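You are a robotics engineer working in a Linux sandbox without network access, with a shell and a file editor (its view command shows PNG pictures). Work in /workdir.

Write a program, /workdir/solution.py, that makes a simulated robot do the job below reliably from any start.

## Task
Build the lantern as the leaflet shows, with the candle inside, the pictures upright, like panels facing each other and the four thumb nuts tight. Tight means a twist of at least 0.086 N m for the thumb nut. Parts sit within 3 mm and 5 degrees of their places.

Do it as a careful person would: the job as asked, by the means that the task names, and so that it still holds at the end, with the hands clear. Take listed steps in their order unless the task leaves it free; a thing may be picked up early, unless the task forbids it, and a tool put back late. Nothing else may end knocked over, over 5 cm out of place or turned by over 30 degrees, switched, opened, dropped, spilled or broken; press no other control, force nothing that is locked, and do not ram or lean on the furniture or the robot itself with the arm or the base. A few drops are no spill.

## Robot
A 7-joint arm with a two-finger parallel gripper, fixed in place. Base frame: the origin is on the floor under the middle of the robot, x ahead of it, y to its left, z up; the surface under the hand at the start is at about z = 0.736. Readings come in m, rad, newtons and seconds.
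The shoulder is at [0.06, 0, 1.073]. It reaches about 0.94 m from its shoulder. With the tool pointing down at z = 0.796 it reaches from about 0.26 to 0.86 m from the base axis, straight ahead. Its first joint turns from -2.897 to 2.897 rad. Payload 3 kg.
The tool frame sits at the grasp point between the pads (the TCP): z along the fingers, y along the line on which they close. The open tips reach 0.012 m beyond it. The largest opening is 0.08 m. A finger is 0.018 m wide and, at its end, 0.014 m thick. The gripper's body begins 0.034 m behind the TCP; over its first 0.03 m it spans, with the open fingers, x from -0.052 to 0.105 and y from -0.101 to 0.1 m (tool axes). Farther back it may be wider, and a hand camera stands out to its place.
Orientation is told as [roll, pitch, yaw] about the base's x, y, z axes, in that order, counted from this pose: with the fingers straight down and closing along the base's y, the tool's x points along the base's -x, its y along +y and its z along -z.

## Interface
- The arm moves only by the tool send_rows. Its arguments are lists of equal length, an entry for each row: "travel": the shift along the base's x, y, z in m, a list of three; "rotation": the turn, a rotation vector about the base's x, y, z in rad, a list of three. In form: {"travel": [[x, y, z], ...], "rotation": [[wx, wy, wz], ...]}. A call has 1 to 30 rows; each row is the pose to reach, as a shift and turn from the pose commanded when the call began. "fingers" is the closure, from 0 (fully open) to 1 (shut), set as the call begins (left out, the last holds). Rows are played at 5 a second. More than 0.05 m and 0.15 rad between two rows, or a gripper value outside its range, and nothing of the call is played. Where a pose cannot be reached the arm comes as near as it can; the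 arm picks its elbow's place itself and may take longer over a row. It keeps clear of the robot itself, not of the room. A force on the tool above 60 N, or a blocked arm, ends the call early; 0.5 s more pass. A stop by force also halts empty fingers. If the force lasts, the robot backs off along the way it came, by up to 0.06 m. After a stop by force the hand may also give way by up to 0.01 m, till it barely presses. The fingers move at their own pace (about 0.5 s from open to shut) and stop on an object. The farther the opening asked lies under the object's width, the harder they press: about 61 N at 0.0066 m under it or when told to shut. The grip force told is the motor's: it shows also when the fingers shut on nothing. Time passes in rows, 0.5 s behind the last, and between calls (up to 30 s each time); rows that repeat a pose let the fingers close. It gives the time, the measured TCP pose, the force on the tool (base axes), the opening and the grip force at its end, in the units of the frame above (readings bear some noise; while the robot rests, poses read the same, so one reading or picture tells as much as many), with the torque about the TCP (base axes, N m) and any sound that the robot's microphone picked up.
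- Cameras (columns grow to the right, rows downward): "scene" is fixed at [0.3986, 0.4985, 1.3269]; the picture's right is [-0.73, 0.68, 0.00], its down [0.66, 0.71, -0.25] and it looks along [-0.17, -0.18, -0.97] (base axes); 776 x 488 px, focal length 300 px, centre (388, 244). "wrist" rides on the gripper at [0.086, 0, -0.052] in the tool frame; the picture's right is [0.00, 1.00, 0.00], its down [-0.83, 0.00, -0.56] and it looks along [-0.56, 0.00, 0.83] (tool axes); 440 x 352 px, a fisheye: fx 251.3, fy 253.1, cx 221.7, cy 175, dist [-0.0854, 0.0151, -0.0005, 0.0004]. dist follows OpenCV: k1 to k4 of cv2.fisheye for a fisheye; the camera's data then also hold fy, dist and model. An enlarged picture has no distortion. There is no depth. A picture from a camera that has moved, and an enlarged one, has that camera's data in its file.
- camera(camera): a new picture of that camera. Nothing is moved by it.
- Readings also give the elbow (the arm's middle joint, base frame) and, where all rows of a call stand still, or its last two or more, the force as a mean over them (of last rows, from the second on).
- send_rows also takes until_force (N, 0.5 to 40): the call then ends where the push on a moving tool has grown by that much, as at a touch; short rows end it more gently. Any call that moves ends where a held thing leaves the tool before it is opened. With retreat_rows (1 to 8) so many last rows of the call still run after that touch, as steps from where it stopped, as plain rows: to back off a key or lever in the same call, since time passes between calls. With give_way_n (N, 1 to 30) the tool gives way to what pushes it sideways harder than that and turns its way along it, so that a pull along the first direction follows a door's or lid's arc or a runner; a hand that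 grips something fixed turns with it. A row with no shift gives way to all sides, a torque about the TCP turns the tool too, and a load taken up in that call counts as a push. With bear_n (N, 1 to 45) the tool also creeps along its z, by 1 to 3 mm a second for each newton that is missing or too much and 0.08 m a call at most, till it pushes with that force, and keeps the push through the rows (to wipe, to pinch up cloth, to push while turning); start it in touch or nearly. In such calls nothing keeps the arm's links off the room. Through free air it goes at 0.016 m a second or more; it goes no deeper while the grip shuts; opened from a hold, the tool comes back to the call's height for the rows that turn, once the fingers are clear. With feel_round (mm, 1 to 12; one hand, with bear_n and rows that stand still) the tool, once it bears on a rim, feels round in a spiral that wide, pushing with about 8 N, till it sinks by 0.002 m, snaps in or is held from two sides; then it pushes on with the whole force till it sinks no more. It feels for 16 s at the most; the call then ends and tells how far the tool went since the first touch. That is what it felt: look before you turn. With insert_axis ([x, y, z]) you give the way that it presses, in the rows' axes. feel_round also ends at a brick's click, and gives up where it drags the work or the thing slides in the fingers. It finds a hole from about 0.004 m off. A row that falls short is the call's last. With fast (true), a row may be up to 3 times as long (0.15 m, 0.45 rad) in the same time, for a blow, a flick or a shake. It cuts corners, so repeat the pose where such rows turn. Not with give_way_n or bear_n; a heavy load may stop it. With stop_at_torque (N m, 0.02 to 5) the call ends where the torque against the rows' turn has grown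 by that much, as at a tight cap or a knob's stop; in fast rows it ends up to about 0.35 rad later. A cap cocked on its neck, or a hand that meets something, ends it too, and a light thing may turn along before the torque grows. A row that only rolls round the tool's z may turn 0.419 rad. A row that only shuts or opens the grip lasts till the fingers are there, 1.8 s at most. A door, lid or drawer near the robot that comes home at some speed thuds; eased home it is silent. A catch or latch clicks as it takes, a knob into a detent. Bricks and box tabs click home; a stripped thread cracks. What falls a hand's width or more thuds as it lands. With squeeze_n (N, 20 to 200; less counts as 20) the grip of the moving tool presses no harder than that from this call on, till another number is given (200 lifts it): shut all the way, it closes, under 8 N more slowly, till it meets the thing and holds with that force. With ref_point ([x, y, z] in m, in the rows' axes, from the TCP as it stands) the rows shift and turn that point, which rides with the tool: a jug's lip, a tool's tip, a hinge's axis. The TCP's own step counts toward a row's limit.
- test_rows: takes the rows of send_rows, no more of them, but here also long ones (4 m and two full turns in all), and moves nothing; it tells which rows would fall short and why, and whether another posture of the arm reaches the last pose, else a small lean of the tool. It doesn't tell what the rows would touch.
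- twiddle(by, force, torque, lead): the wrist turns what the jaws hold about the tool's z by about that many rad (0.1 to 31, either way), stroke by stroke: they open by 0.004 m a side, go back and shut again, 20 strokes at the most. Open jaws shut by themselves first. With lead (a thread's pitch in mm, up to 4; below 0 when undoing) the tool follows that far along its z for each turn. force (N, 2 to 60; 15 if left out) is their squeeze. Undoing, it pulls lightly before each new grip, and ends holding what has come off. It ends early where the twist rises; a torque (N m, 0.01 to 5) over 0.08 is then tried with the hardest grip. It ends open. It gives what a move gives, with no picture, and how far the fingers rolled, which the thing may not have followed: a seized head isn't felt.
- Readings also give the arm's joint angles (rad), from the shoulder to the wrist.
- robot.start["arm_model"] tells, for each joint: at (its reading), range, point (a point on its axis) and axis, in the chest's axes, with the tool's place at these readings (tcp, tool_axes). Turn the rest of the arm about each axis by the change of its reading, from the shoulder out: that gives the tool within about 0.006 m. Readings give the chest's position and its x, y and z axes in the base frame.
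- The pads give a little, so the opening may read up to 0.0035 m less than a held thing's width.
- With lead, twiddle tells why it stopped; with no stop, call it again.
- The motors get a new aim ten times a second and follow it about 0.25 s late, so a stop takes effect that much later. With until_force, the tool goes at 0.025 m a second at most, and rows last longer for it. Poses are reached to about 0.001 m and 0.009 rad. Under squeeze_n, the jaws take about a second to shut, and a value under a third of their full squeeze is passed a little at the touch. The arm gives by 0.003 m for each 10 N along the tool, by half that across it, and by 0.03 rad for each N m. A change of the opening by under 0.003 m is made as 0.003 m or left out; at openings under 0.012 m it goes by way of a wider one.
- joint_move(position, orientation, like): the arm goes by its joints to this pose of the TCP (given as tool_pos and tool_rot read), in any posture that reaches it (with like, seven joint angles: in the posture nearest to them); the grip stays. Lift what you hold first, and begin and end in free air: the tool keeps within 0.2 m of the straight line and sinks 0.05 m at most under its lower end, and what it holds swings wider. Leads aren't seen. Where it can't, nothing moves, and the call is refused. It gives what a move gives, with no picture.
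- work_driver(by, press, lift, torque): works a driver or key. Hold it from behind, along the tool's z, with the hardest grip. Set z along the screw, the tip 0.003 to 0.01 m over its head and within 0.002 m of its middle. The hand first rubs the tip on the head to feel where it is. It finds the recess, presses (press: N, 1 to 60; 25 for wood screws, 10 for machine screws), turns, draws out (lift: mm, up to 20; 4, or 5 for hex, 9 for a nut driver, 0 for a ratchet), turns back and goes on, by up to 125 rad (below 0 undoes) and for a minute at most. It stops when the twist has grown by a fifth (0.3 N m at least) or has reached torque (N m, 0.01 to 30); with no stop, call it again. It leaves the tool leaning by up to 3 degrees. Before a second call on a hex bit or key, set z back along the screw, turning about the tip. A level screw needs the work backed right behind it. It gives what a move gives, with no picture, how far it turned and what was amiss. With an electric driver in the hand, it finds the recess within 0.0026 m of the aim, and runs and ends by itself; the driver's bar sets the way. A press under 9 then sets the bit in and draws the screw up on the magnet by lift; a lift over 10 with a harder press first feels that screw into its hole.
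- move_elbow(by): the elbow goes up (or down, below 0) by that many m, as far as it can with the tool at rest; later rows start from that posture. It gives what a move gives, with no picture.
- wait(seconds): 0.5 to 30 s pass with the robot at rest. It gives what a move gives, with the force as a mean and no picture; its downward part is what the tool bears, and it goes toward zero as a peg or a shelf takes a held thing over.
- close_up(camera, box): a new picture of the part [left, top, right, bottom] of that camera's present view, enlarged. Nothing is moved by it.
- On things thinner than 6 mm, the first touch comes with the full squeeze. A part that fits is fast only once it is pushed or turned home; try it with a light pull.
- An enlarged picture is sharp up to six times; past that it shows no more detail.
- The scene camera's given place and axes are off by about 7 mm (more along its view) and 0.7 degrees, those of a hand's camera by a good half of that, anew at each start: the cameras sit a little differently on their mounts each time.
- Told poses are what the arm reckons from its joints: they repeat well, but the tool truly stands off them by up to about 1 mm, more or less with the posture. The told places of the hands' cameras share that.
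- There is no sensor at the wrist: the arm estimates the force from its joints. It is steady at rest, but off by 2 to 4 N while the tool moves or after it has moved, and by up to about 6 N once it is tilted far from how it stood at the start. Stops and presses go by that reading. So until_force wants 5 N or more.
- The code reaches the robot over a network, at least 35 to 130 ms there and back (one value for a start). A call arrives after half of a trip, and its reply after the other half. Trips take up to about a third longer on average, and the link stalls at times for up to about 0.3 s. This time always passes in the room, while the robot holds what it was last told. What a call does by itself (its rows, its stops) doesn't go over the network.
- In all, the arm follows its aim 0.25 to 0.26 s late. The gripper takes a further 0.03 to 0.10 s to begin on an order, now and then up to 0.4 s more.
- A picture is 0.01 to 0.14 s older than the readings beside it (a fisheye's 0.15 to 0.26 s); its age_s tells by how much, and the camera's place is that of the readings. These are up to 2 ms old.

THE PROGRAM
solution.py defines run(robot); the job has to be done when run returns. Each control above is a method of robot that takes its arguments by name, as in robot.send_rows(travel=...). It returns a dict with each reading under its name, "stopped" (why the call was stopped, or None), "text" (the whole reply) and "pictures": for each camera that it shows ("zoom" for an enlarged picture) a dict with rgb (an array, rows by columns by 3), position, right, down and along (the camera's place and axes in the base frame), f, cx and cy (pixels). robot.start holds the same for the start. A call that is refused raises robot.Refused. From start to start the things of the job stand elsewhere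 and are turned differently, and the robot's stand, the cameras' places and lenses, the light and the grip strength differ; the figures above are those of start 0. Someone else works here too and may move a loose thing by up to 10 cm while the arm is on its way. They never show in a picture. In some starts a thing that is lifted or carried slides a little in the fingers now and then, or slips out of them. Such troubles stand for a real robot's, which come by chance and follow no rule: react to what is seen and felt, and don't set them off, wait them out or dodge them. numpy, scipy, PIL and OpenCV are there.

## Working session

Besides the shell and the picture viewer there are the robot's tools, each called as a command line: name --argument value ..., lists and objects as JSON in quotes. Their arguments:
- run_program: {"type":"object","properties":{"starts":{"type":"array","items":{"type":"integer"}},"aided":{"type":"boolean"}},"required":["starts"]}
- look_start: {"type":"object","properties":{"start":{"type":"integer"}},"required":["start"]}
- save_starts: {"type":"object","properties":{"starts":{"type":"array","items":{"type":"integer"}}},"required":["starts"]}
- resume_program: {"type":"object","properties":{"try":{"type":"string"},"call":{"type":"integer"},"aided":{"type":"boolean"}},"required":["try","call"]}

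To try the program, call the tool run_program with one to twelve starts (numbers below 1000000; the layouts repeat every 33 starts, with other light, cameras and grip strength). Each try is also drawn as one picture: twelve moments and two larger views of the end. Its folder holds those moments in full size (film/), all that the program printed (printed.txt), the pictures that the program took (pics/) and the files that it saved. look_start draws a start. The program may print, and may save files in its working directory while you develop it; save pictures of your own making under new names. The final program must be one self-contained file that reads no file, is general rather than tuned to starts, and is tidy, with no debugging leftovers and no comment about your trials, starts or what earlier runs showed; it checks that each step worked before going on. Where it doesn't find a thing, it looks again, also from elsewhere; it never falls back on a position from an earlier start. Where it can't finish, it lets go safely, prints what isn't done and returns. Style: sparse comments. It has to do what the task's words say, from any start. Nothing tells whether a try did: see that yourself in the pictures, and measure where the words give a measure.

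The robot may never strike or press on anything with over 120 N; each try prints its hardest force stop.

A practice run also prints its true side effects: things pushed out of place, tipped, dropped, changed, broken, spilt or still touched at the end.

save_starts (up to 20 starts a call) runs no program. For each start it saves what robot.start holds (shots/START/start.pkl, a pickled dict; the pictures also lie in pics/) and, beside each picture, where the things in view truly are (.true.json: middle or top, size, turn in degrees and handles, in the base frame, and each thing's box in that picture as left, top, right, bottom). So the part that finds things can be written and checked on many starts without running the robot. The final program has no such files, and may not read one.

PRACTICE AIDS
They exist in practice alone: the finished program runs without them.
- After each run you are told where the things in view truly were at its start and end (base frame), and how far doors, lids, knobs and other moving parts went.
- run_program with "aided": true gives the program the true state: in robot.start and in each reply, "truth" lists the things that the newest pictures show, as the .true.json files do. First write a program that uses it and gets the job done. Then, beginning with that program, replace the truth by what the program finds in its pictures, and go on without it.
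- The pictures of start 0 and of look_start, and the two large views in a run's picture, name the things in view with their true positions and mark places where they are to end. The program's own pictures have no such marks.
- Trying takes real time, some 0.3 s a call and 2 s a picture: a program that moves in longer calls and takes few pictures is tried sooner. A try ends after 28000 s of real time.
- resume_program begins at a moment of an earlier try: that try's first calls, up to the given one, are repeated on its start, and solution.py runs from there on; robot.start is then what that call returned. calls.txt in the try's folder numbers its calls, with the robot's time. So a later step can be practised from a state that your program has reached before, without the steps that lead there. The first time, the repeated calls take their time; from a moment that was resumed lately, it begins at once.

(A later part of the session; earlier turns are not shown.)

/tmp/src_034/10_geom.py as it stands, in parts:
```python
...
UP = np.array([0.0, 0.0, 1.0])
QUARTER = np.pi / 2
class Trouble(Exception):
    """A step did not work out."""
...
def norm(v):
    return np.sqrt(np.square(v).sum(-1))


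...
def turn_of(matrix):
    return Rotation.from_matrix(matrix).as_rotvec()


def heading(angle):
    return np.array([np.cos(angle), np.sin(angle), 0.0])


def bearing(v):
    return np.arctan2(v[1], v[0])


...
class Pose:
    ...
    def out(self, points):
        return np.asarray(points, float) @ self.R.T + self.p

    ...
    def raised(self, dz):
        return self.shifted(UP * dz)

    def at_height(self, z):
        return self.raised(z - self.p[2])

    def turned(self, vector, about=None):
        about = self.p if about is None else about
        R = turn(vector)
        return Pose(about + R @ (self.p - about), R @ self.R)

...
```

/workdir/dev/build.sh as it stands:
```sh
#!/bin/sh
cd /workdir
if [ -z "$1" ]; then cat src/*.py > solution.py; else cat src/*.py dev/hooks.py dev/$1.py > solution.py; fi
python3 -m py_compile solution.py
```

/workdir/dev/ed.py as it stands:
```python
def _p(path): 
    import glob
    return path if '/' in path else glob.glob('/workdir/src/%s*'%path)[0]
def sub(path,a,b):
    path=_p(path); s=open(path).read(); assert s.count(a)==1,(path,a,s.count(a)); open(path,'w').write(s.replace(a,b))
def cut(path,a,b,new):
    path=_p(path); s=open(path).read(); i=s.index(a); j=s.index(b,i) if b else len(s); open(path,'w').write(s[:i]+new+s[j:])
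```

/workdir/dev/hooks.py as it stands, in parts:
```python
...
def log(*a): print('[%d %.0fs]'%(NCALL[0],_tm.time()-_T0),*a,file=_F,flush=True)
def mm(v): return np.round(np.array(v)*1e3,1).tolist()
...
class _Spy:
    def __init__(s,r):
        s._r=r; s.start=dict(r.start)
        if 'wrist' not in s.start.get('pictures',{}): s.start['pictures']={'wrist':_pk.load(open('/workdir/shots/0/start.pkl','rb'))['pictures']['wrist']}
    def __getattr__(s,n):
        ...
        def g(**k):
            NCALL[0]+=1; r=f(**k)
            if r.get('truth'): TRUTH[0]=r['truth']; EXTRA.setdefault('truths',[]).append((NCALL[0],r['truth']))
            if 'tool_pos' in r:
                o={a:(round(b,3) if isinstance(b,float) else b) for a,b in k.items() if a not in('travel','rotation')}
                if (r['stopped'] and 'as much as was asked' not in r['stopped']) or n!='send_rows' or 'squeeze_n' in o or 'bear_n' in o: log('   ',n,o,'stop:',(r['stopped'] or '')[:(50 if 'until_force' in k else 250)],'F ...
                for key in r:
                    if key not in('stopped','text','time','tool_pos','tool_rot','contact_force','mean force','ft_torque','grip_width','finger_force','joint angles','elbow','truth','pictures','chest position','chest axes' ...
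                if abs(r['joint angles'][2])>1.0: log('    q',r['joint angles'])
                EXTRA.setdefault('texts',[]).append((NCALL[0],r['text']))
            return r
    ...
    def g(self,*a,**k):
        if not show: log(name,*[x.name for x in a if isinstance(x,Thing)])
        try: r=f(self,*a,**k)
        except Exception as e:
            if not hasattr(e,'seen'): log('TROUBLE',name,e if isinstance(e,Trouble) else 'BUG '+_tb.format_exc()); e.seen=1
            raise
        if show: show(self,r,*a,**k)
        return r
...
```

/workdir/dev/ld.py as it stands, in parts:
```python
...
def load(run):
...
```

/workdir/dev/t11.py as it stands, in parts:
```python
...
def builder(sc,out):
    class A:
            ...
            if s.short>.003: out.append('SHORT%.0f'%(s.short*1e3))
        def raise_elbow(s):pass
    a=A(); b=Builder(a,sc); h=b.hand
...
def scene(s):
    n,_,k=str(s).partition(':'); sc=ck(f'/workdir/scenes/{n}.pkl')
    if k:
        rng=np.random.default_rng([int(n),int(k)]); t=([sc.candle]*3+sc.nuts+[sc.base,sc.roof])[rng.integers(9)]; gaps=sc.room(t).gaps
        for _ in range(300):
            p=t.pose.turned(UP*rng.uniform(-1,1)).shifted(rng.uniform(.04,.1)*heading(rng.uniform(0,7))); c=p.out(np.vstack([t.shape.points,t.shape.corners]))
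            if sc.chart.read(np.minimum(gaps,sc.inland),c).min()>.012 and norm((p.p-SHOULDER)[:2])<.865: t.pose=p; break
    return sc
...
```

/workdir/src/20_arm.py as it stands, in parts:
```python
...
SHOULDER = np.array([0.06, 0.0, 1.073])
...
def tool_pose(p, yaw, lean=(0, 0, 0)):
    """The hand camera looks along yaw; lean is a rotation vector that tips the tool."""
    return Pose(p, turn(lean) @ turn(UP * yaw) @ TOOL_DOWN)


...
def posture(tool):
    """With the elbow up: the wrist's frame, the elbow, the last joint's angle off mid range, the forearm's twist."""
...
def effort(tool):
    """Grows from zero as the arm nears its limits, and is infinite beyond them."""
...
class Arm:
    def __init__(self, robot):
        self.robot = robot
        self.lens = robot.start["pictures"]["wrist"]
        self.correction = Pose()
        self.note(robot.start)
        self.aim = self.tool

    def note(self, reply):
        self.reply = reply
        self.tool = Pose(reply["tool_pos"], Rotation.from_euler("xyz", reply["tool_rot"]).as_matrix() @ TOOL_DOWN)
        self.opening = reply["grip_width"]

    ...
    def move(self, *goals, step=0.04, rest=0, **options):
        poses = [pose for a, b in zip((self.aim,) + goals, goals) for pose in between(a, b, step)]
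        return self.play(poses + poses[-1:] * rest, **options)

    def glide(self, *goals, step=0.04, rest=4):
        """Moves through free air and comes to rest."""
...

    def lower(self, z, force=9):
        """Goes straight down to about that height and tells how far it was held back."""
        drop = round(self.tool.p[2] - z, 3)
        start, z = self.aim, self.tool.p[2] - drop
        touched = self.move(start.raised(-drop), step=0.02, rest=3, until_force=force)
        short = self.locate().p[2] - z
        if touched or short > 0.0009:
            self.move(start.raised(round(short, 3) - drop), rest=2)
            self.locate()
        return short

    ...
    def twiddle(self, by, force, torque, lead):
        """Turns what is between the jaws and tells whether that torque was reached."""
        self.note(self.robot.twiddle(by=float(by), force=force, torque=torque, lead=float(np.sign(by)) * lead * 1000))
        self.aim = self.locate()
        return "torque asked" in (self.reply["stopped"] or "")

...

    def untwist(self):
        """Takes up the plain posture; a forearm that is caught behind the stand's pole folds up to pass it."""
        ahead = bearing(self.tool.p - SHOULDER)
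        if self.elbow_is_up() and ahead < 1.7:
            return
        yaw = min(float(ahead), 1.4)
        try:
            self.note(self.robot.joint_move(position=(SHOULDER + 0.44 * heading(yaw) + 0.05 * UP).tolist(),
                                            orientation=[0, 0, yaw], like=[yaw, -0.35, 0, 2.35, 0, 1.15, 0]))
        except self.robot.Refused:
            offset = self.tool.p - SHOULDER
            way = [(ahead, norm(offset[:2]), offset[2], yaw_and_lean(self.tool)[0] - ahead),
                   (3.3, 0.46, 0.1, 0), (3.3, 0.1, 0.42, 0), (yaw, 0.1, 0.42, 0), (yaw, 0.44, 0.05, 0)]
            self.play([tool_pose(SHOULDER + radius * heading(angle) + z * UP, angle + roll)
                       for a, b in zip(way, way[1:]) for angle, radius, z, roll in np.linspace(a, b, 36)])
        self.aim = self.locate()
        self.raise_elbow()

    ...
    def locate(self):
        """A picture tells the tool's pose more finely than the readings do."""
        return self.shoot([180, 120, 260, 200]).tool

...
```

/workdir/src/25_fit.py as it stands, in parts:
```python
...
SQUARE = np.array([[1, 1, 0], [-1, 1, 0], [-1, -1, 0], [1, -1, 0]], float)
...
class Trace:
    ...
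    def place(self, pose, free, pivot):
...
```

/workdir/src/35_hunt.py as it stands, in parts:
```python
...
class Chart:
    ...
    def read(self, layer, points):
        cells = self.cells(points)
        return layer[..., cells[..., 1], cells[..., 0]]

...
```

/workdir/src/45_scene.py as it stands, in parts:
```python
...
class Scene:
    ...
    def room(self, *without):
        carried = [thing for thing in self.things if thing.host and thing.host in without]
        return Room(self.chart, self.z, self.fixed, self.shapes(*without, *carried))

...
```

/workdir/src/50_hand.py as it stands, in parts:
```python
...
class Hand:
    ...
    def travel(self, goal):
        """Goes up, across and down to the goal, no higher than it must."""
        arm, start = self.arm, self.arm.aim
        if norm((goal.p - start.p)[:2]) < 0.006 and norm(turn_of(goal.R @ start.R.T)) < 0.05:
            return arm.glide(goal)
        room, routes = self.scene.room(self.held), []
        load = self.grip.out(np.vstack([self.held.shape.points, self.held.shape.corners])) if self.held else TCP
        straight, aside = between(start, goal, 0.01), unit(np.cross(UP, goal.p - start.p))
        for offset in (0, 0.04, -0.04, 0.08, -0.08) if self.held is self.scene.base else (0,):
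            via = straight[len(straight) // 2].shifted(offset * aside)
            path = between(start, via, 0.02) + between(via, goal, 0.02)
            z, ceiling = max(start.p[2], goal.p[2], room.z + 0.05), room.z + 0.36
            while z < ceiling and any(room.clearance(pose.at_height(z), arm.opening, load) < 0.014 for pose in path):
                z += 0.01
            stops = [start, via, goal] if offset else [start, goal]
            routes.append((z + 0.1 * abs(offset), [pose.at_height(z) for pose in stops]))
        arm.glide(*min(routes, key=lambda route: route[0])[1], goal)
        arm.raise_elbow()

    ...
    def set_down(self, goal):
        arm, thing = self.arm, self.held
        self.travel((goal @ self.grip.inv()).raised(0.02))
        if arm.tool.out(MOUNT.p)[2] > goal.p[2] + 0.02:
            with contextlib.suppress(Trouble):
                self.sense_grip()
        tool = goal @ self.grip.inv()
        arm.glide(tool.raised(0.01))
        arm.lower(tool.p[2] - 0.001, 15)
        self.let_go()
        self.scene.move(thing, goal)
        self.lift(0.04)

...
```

```bash
cd /workdir; PYTHONPATH=dev python3 - <<'E'
from ed import *
sub('20','''    def untwist(self):''','''    def chain(self, angles):
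        """How the tool is displaced from its starting pose at these joint angles."""
        pose = Pose()
        for axis, point, angle in zip(self.model["axis"], self.model["point"], np.subtract(angles, self.model["at"])):
            pose = pose @ Pose().turned(np.multiply(axis, angle), np.array(point))
        return pose

    def square_elbow(self):
        """Swings the elbow to where posture() has it, with the tool in place."""
        if norm(self.reply["elbow"] - posture(self.tool)[1]) < 0.02:
            return
        angles = self.reply["joint angles"]
        kept = self.chain(angles)
        like = least_squares(lambda q: np.r_[(self.chain(q).out(np.eye(3)) - kept.out(np.eye(3))).ravel(), q[2]], angles)
        with contextlib.suppress(self.robot.Refused):
            self.note(self.robot.joint_move(position=self.reply["tool_pos"], orientation=self.reply["tool_rot"],
                                            like=like.x.tolist()))
            self.aim = self.locate()

    def untwist(self):''')
sub('20','''        self.lens = robot.start["pictures"]["wrist"]
''','''        self.lens, self.model = robot.start["pictures"]["wrist"], robot.start["arm_model"]
''')
E
cat > dev/e11.py <<'E'
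def main(robot):
    a=Arm(robot); z=.736
    a.glide(a.aim.at_height(z+.33)); b=bearing(a.tool.p-SHOULDER)
    for db,r,h,yaw,tilt in [(-.6,.7,.3,1.5,0),(-.9,.78,.28,-1.3,.2),(-.6,.78,.28,.3,.4),(-1,.6,.3,2.5,0),(-.8,.75,.28,-.4,.76),(-1,.45,.3,-1.5,0),(-.9,.8,.28,.5,1.0),(-.7,.75,.3,0,1.4)]:
        p=SHOULDER*[1,1,0]+r*heading(b+db)+UP*(z+h); g=tool_pose(p,b+db+yaw,-tilt*heading(b+db+yaw+QUARTER))
        if effort(g)==np.inf: log('skip'); continue
        a.glide(g); t0=a.reply['time']; p0=a.locate(); log('before',a.reply['joint angles'],mm(a.reply['elbow']-posture(a.tool)[1]))
        a.square_elbow(); log('after ',a.reply['joint angles'],mm(a.reply['elbow']-posture(a.tool)[1]),'dt %.1f'%(a.reply['time']-t0),mm(a.tool.p-p0.p),mm(turn_of(a.tool.R@p0.R.T)))
        a.move(g.raised(-.08),rest=4); log('down  ',a.reply['joint angles'],mm(a.reply['elbow']-posture(a.tool)[1]),mm(a.locate().p-a.aim.p)); a.glide(g)
E
dev/build.sh e11
```

```text
(no output)
```

run_program --starts '[0]' --aided true

```text
start 0: the program ran to its end; ended at 77 s after 40 calls; force stops 0; side effects: none; picture: runs/050_start0/film.png
truly, at the start (base frame, m): lantern base middle [0.467, 0.509, 0.817], turned -11.0 degrees; battery candle middle [0.613, 0.524, 0.769], turned 157.0 degrees; lantern roof middle [0.266, 0.473, 0.758], turned -8.0 degrees; grooved post middle [0.207, 0.604, 0.806], turned -8.0 degrees; red lantern panel middle [0.309, 0.589, 0.804], turned -8.0 degrees; grooved post middle [0.213, 0.649, 0.806], turned -8.0 degrees; cream lantern panel middle [0.315, 0.633, 0.804], turned -8.0 degrees; grooved post middle [0.219, 0.693, 0.806], turned -8.0 degrees; red lantern panel middle [0.321, 0.678, 0.804], turned -8.0 degrees; grooved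 post middle [0.225, 0.738, 0.806], turned -8.0 degrees; cream lantern panel middle [0.327, 0.722, 0.804], turned -8.0 degrees; thumb nut middle [0.444, 0.35, 0.745], turned 43.0 degrees; thumb nut middle [0.443, 0.689, 0.745], turned -63.0 degrees; thumb nut middle [0.535, 0.291, 0.745], turned -29.0 degrees; thumb nut middle [0.46, 0.629, 0.745], turned -61.0 degrees; small pitcher middle [0.126, 0.507, 0.763], turned -7.0 degrees
truly, at the end (base frame, m): lantern base middle [0.467, 0.509, 0.817], turned -11.0 degrees; battery candle middle [0.613, 0.524, 0.769], turned 157.0 degrees; lantern roof middle [0.266, 0.473, 0.758], turned -8.0 degrees; grooved post middle [0.207, 0.604, 0.806], turned -8.0 degrees; red lantern panel middle [0.309, 0.589, 0.804], turned -8.0 degrees; grooved post middle [0.213, 0.649, 0.806], turned -8.0 degrees; cream lantern panel middle [0.315, 0.633, 0.804], turned -8.0 degrees; grooved post middle [0.219, 0.693, 0.806], turned -8.0 degrees; red lantern panel middle [0.321, 0.678, 0.804], turned -8.0 degrees; grooved post middle [0.225, 0.738, 0.806], turned -8.0 degrees; cream lantern panel middle [0.327, 0.722, 0.804], turned -8.0 degrees; thumb nut middle [0.444, 0.35, 0.745], turned 43.0 degrees; thumb nut middle [0.443, 0.689, 0.745], turned -63.0 degrees; thumb nut middle [0.535, 0.291, 0.745], turned -29.0 degrees; thumb nut middle [0.46, 0.629, 0.745], turned -61.0 degrees; tea towel middle [0.807, 0.485, 0.755], its own corners [[0.816, 0.574, 0.738], [0.9, 0.527, 0.737], [0.867, 0.537, 0.77], [0.733, 0.424, 0.737]], 25% lying open
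```

```bash
cd /workdir; sed -E "s/joint_move \{.*like/like/; s/([0-9]\.[0-9]{3})[0-9]+/\1/g; s/ F \[.*//" runs/050_start0/log.txt | cut -c1-190
```

```text
[3 4s] before [0.813, 0.511, -0.204, 1.449, 0.11, 1.192, -1.564] [-11.6, 15.1, -0.9]
[3 4s] after  [0.813, 0.511, -0.204, 1.449, 0.11, 1.192, -1.564] [-11.6, 15.1, -0.9] dt 0.0 [0.0, 0.0, 0.0] [0.0, 0.0, 0.0]
[5 5s] down   [0.831, 0.586, -0.22, 1.543, 0.145, 1.028, -1.587] [-15.5, 20.5, -1.5] [-0.0, -0.2, 0.1]
[9 9s] before [0.775, 0.953, -0.733, 0.955, 0.4, 1.333, 1.173] [-19.0, 53.3, -17.4]
[10 10s]     like': [0.399, 0.836, 4.478e-20, 0.964, -0.200, 1.304, 1.396]} stop: 
[11 11s] after  [0.41, 0.836, -0.019, 0.965, -0.187, 1.306, 1.395] [-0.8, 1.1, 0.2] dt 2.0 [-0.0, -0.5, 0.3] [-1.8, -1.6, -3.5]
[13 12s] down   [0.412, 0.888, -0.024, 1.077, -0.192, 1.14, 1.415] [-1.3, 2.1, -0.0] [0.2, 0.4, 0.1]
[16 15s] before [0.269, 0.653, 0.471, 1.47, -0.215, 0.705, -0.225] [33.1, -44.5, -7.4]
[17 16s]     like': [0.638, 0.600, -1.089e-18, 1.470, 0.196, 0.703, -0.450]} stop: 
[18 16s] after  [0.635, 0.597, 0.003, 1.473, 0.195, 0.702, -0.456] [0.3, -0.4, 0.0] dt 1.6 [-0.3, -0.2, 0.4] [0.5, -1.1, 3.0]
[20 17s] down   [0.625, 0.7, 0.023, 1.518, 0.206, 0.552, -0.473] [1.9, -2.4, 0.2] [0.3, -0.1, -0.5]
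[23 20s] before [0.127, 0.188, 0.134, 1.922, -0.03, 1.033, -2.477] [1.8, -6.3, -0.4]
[23 20s] after  [0.127, 0.188, 0.134, 1.922, -0.03, 1.033, -2.477] [1.8, -6.3, -0.4] dt 0.0 [0.0, 0.0, 0.0] [0.0, 0.0, 0.0]
[25 21s] down   [0.176, 0.286, 0.082, 2.004, -0.031, 0.852, -2.475] [1.6, -6.6, -0.0] [-0.5, 0.5, -0.3]
[26 22s] skip
[29 27s] before [0.093, -0.253, 0.159, 2.442, 0.052, 0.949, 1.464] [-3.0, 12.6, -0.6]
[29 27s] after  [0.093, -0.253, 0.159, 2.442, 0.052, 0.949, 1.464] [-3.0, 12.6, -0.6] dt 0.0 [0.0, 0.0, 0.0] [0.0, 0.0, 0.0]
[31 28s] down   [0.086, -0.115, 0.171, 2.532, 0.033, 0.723, 1.478] [-1.7, 6.3, -0.3] [-0.4, 0.3, -0.4]
[35 32s] before [-0.089, 0.682, 0.583, 1.588, 1.059, 0.192, -1.607] [20.5, -63.4, -7.4]
[36 32s]     like': [0.352, 0.608, -6.514e-24, 1.549, 1.462, 0.416, -1.739]} stop: 
[37 33s] after  [0.328, 0.607, 0.03, 1.552, 1.436, 0.405, -1.724] [-1.0, -4.2, 2.3] dt 1.7 [-0.5, 0.1, 0.4] [-1.4, 5.1, -2.6]
[39 34s] down   [0.274, 0.738, 0.103, 1.508, 1.632, 0.38, -1.991] [2.4, -11.5, 2.0] [0.3, 0.3, 0.1]
[40 34s] skip
```

```bash
cd /workdir; PYTHONPATH=dev python3 - <<'E'
from ed import *
s=open('src/20_arm.py').read()
a=s.index('    def chain(self'); b=s.index('    def untwist')
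s=s[:a]+'''    def marks(self, angles):
        """Where three points that ride with the tool are at these joint angles."""
        pose, model = Pose(), self.model
        for axis, point, angle in zip(np.array(model["axis"]), np.array(model["point"]), angles - model["at"]):
            pose = pose @ Pose().turned(axis * angle, point)
        return pose.out(np.eye(3)).ravel()

    def square_elbow(self):
        """Swings the elbow to where posture() has it, with the tool in place."""
        reply, angles = self.reply, np.array(self.reply["joint angles"])
        if norm(reply["elbow"] - posture(self.tool)[1]) < 0.015:
            return
        kept, bounds = self.marks(angles), np.clip([angles - 0.7, angles + 0.7], *np.transpose(self.model["range"]))
        like = least_squares(lambda q: np.r_[self.marks(q) - kept, 0.02 * q[2]], bounds.mean(0), bounds=bounds).x
        with contextlib.suppress(self.robot.Refused):
            self.note(self.robot.joint_move(position=reply["tool_pos"], orientation=reply["tool_rot"],
                                            like=like.tolist()))
            self.aim = self.locate()
        if self.reply["stopped"]:
            raise Trouble("the arm was stopped on its way")

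'''+s[b:]
open('src/20_arm.py','w').write(s)
sub('20','def lower(self, z, force=9):','def lower(self, z, force=9, step=0.02):')
sub('20','start.raised(-drop), step=0.02,','start.raised(-drop), step=step,')
sub('50','arm.lower(tool.p[2] - 0.001, 15)','arm.lower(tool.p[2] - 0.001, 15, 0.002)')
sub('50','''        room, routes = self.scene.room(self.held), []
''','''        room, routes, margin = self.scene.room(self.held), [], 0.014 if self.held else 0.034
''')
sub('50','arm.opening, load) < 0.014 for','arm.opening, load) < margin for')
sub('50','''        arm.glide(*min(routes, key=lambda route: route[0])[1], goal)
''','''        stops = min(routes, key=lambda route: route[0])[1]
        if posture(goal)[0].p[2] < room.z + 0.3:
            arm.glide(*stops)
            arm.square_elbow()
            stops = []
        arm.glide(*stops, goal)
''')
E
cat >> dev/hooks.py <<'E'

_sq=Arm.square_elbow
def _q(self):
    e=lambda:round(1e3*norm(self.reply['elbow']-posture(self.tool)[1])); a,q,t=e(),self.reply['joint angles'],self.reply['time']; _sq(self)
    if a>=15: log('    SQUARE',a,e(),'dq %.2f dt %.1f q6 %.2f'%(np.abs(np.subtract(q,self.reply['joint angles'])).max(),self.reply['time']-t,q[5]))
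Arm.square_elbow=_q
E
sed -i "s/if a not in('travel','rotation')}/if a not in('travel','rotation','like','position','orientation')}/" dev/hooks.py
python3 - <<'E'
s=open('/workdir/dev/hooks.py').read()
s=s.replace("""        if 'wrist' not in s.start.get('pictures',{}):""","""        if 'arm_model' not in s.start: s.start['arm_model']=_pk.load(open('/workdir/shots/0/start.pkl','rb'))['arm_model']
        if 'wrist' not in s.start.get('pictures',{}):""")
open('/workdir/dev/hooks.py','w').write(s)
E
sed -i 's/def raise_elbow(s):pass/def raise_elbow(s):pass\n        square_elbow=raise_elbow/' dev/t11.py
dev/build.sh e0; awk 'length>120' src/*.py; cd dev; OMP_NUM_THREADS=1 timeout 300 python3 t11.py 30 24 14 2
```

```text
14 29 moves 23 early n0n1n2bacan3 tight 4 
30 48 moves 28 early n3bacan0n2n3baca tight 5 TROUBLE0 no way to tak;
2 20 moves 22 early n3baca tight 5 SHORT20multiprocessing.pool.RemoteTraceback: 
"""
Traceback (most recent call last):
  File "/workdir/dev/t11.py", line 73, in job
    t=time.time(); o,im=dry(scene(s),s); print(s,round(time.time()-t),o,flush=True); return im
                            ~~~~~^^^
  File "/workdir/dev/t11.py", line 65, in scene
    n,_,k=str(s).partition(':'); sc=ck(f'/workdir/scenes/{n}.pkl')
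                                    ~~^^^^^^^^^^^^^^^^^^^^^^^^^^^^
  File "/workdir/dev/off.py", line 7, in ck
    d,cal,aim,lens=U(open(path,'rb')).load(); sc=Scene.__new__(Scene); vars(sc).update(d); sc.arm=None; sc.site=None
                     ~~~~^^^^^^^^^^^
FileNotFoundError: [Errno 2] No such file or directory: '/workdir/scenes/24.pkl'
"""

The above exception was the direct cause of the following exception:

Traceback (most recent call last):
  File "/workdir/dev/t11.py", line 77, in <module>
    mont(mp.Pool(2).map(job,names,1),4,'/workdir/v/a.png',.9,names)
         ~~~~~~~~~~~~~~^^^^^^^^^^^^^
FileNotFoundError: [Errno 2] No such file or directory: '/workdir/scenes/24.pkl'
```

```bash
cd /workdir; cat dev/nuty2.py; python3 - <<'E'
import pickle,re,glob,numpy as np
for s in (1134,1146,1149,1135):
    d='runs/049_start%d'%s
    L=pickle.load(open(d+'/log.pkl','rb')); txt=open(d+'/log.txt').read()
    T=dict(L['texts']); TR=L['truths']
    ev=[(int(m.group(1)),m.group(2)) for m in re.finditer(r'\[(\d+) \d+s\]\s+(WRENCH|twiddle.*)',txt)]
    H={}
    for n,e in ev:
        k=n-2 if e=='WRENCH' else n; p=np.array(eval(re.search(r'tool_pos: (.*)',T[k]).group(1)))
        tr=next(t for c,t in TR if c>=n and any('roof' in x['name'] for x in t)); ro=[x for x in tr if 'roof' in x['name']][0]
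        nut=min([x for x in tr if 'nut' in x['name']],key=lambda x:np.linalg.norm(p-x['centre']))
        q=int(((np.degrees(np.arctan2(*(np.array(nut['centre'])-ro['centre'])[1::-1]))-ro['yaw'])%360)//90)
        tag='W(f%s,t%s)'%(re.search(r'finger_force: ([\d.]+)',T[k]).group(1),re.search(r'ft_torque: \[.*, (.*)\]',T[k]).group(1)) if e=='WRENCH' else ('P' if "'force': 60" in e else 'r')+('!' if 'asked' in e else '')
        H.setdefault(q,[]).append('%s%.0f'%(tag,(ro['yaw']-nut['yaw'])%360))
    for q in H: print(s,q,' '.join(H[q]))
E
```

```text
import pickle,re,sys,glob,numpy as np
for d in sys.argv[1:]:
    d='runs/'+d
    L=pickle.load(open(d+'/log.pkl','rb')); T=dict(L.get('truths',[])); lg=open(d+'/log.txt').read()
    ask={int(m[0]):m[1] for m in re.findall(r"\[(\d+) \d+s\]\s+twiddle (\{.*?\})",lg)}
    first=True; X=dict(L['texts'])
    for c,t in L.get('texts',[]):
        if 'fingers rolled' in t and c+1 in T:
            a=eval(ask[c])
            if a['by']>10 and 'asked' not in t: continue
            p=np.array(eval(re.search(r'tool_pos: (.*)',t).group(1)))
            def rel(k):
                n=min([x for x in T[k] if 'nut' in x['name']],key=lambda x:np.linalg.norm(p-x['centre'])); ro=[x for x in T[k] if 'roof' in x['name']][0]
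                return n,ro
            n,ro=rel(c+1); k=max(k for k in T if k<c); n0,ro0=rel(k)
            if first: print(d); first=False
            t0=float(re.search(r'time: (.*)',X[max(k for k in X if k<c)]).group(1)); t1=float(re.search(r'time: (.*)',t).group(1))
            print(c,a['torque'],'T' if 'asked' in t else '-',re.search(r'fingers rolled[^\n]*',t).group(0)[:50],'rel before %.1f after %.1f'%((ro0['yaw']-n0['yaw'])%360,(ro['yaw']-n['yaw'])%360),'spin %.1f'%(ro['yaw']-ro0['yaw']),'dz %.2f'%(1e3*(n['centre'][2]-ro['centre'][2])),'dt %.1f'%(t1-t0))
1134 3 r59 r239 r!324 P327 P327 P!331 W(f23.0,t0.04)335
1134 0 r82 r!164 P!164 W(f22.8,t0.23)165
1134 2 r155 r!214 P!214 W(f23.0,t0.16)219
1134 1 r148 r!208 P!211 W(f22.7,t0.14)211
1146 0 r34 r202 r!283 r284 r284 r!284 P!311 W(f42.9,t0.38)311
1146 3 r61 r242 r!328 P!328 W(f43.3,t0.07)343
1146 2 r135 r316 r!12 P!11 W(f43.1,t0.32)12 P!20 W(f42.9,t0.26)36
1149 0 r53 r!124 P!130 W(f42.2,t0.25)138
1149 1 r242 r64 r!121 P!122 W(f41.8,t0.34)134
1149 3 r227 r42 r!116 P!125 W(f42.2,t-0.02)125
1149 2 r265 r74 r!153 P!159 W(f42.1,t0.16)161
1135 0 r237 r47 r!119 P!128 W(f32.8,t0.25)138
1135 1 r344 r154 r!248 P!251 W(f30.9,t0.28)254
1135 3 r70 r250 r!315 P!331 W(f31.4,t0.35)332
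1135 2 r186 r6 r!101 P!106 W(f34.0,t0.28)115
```

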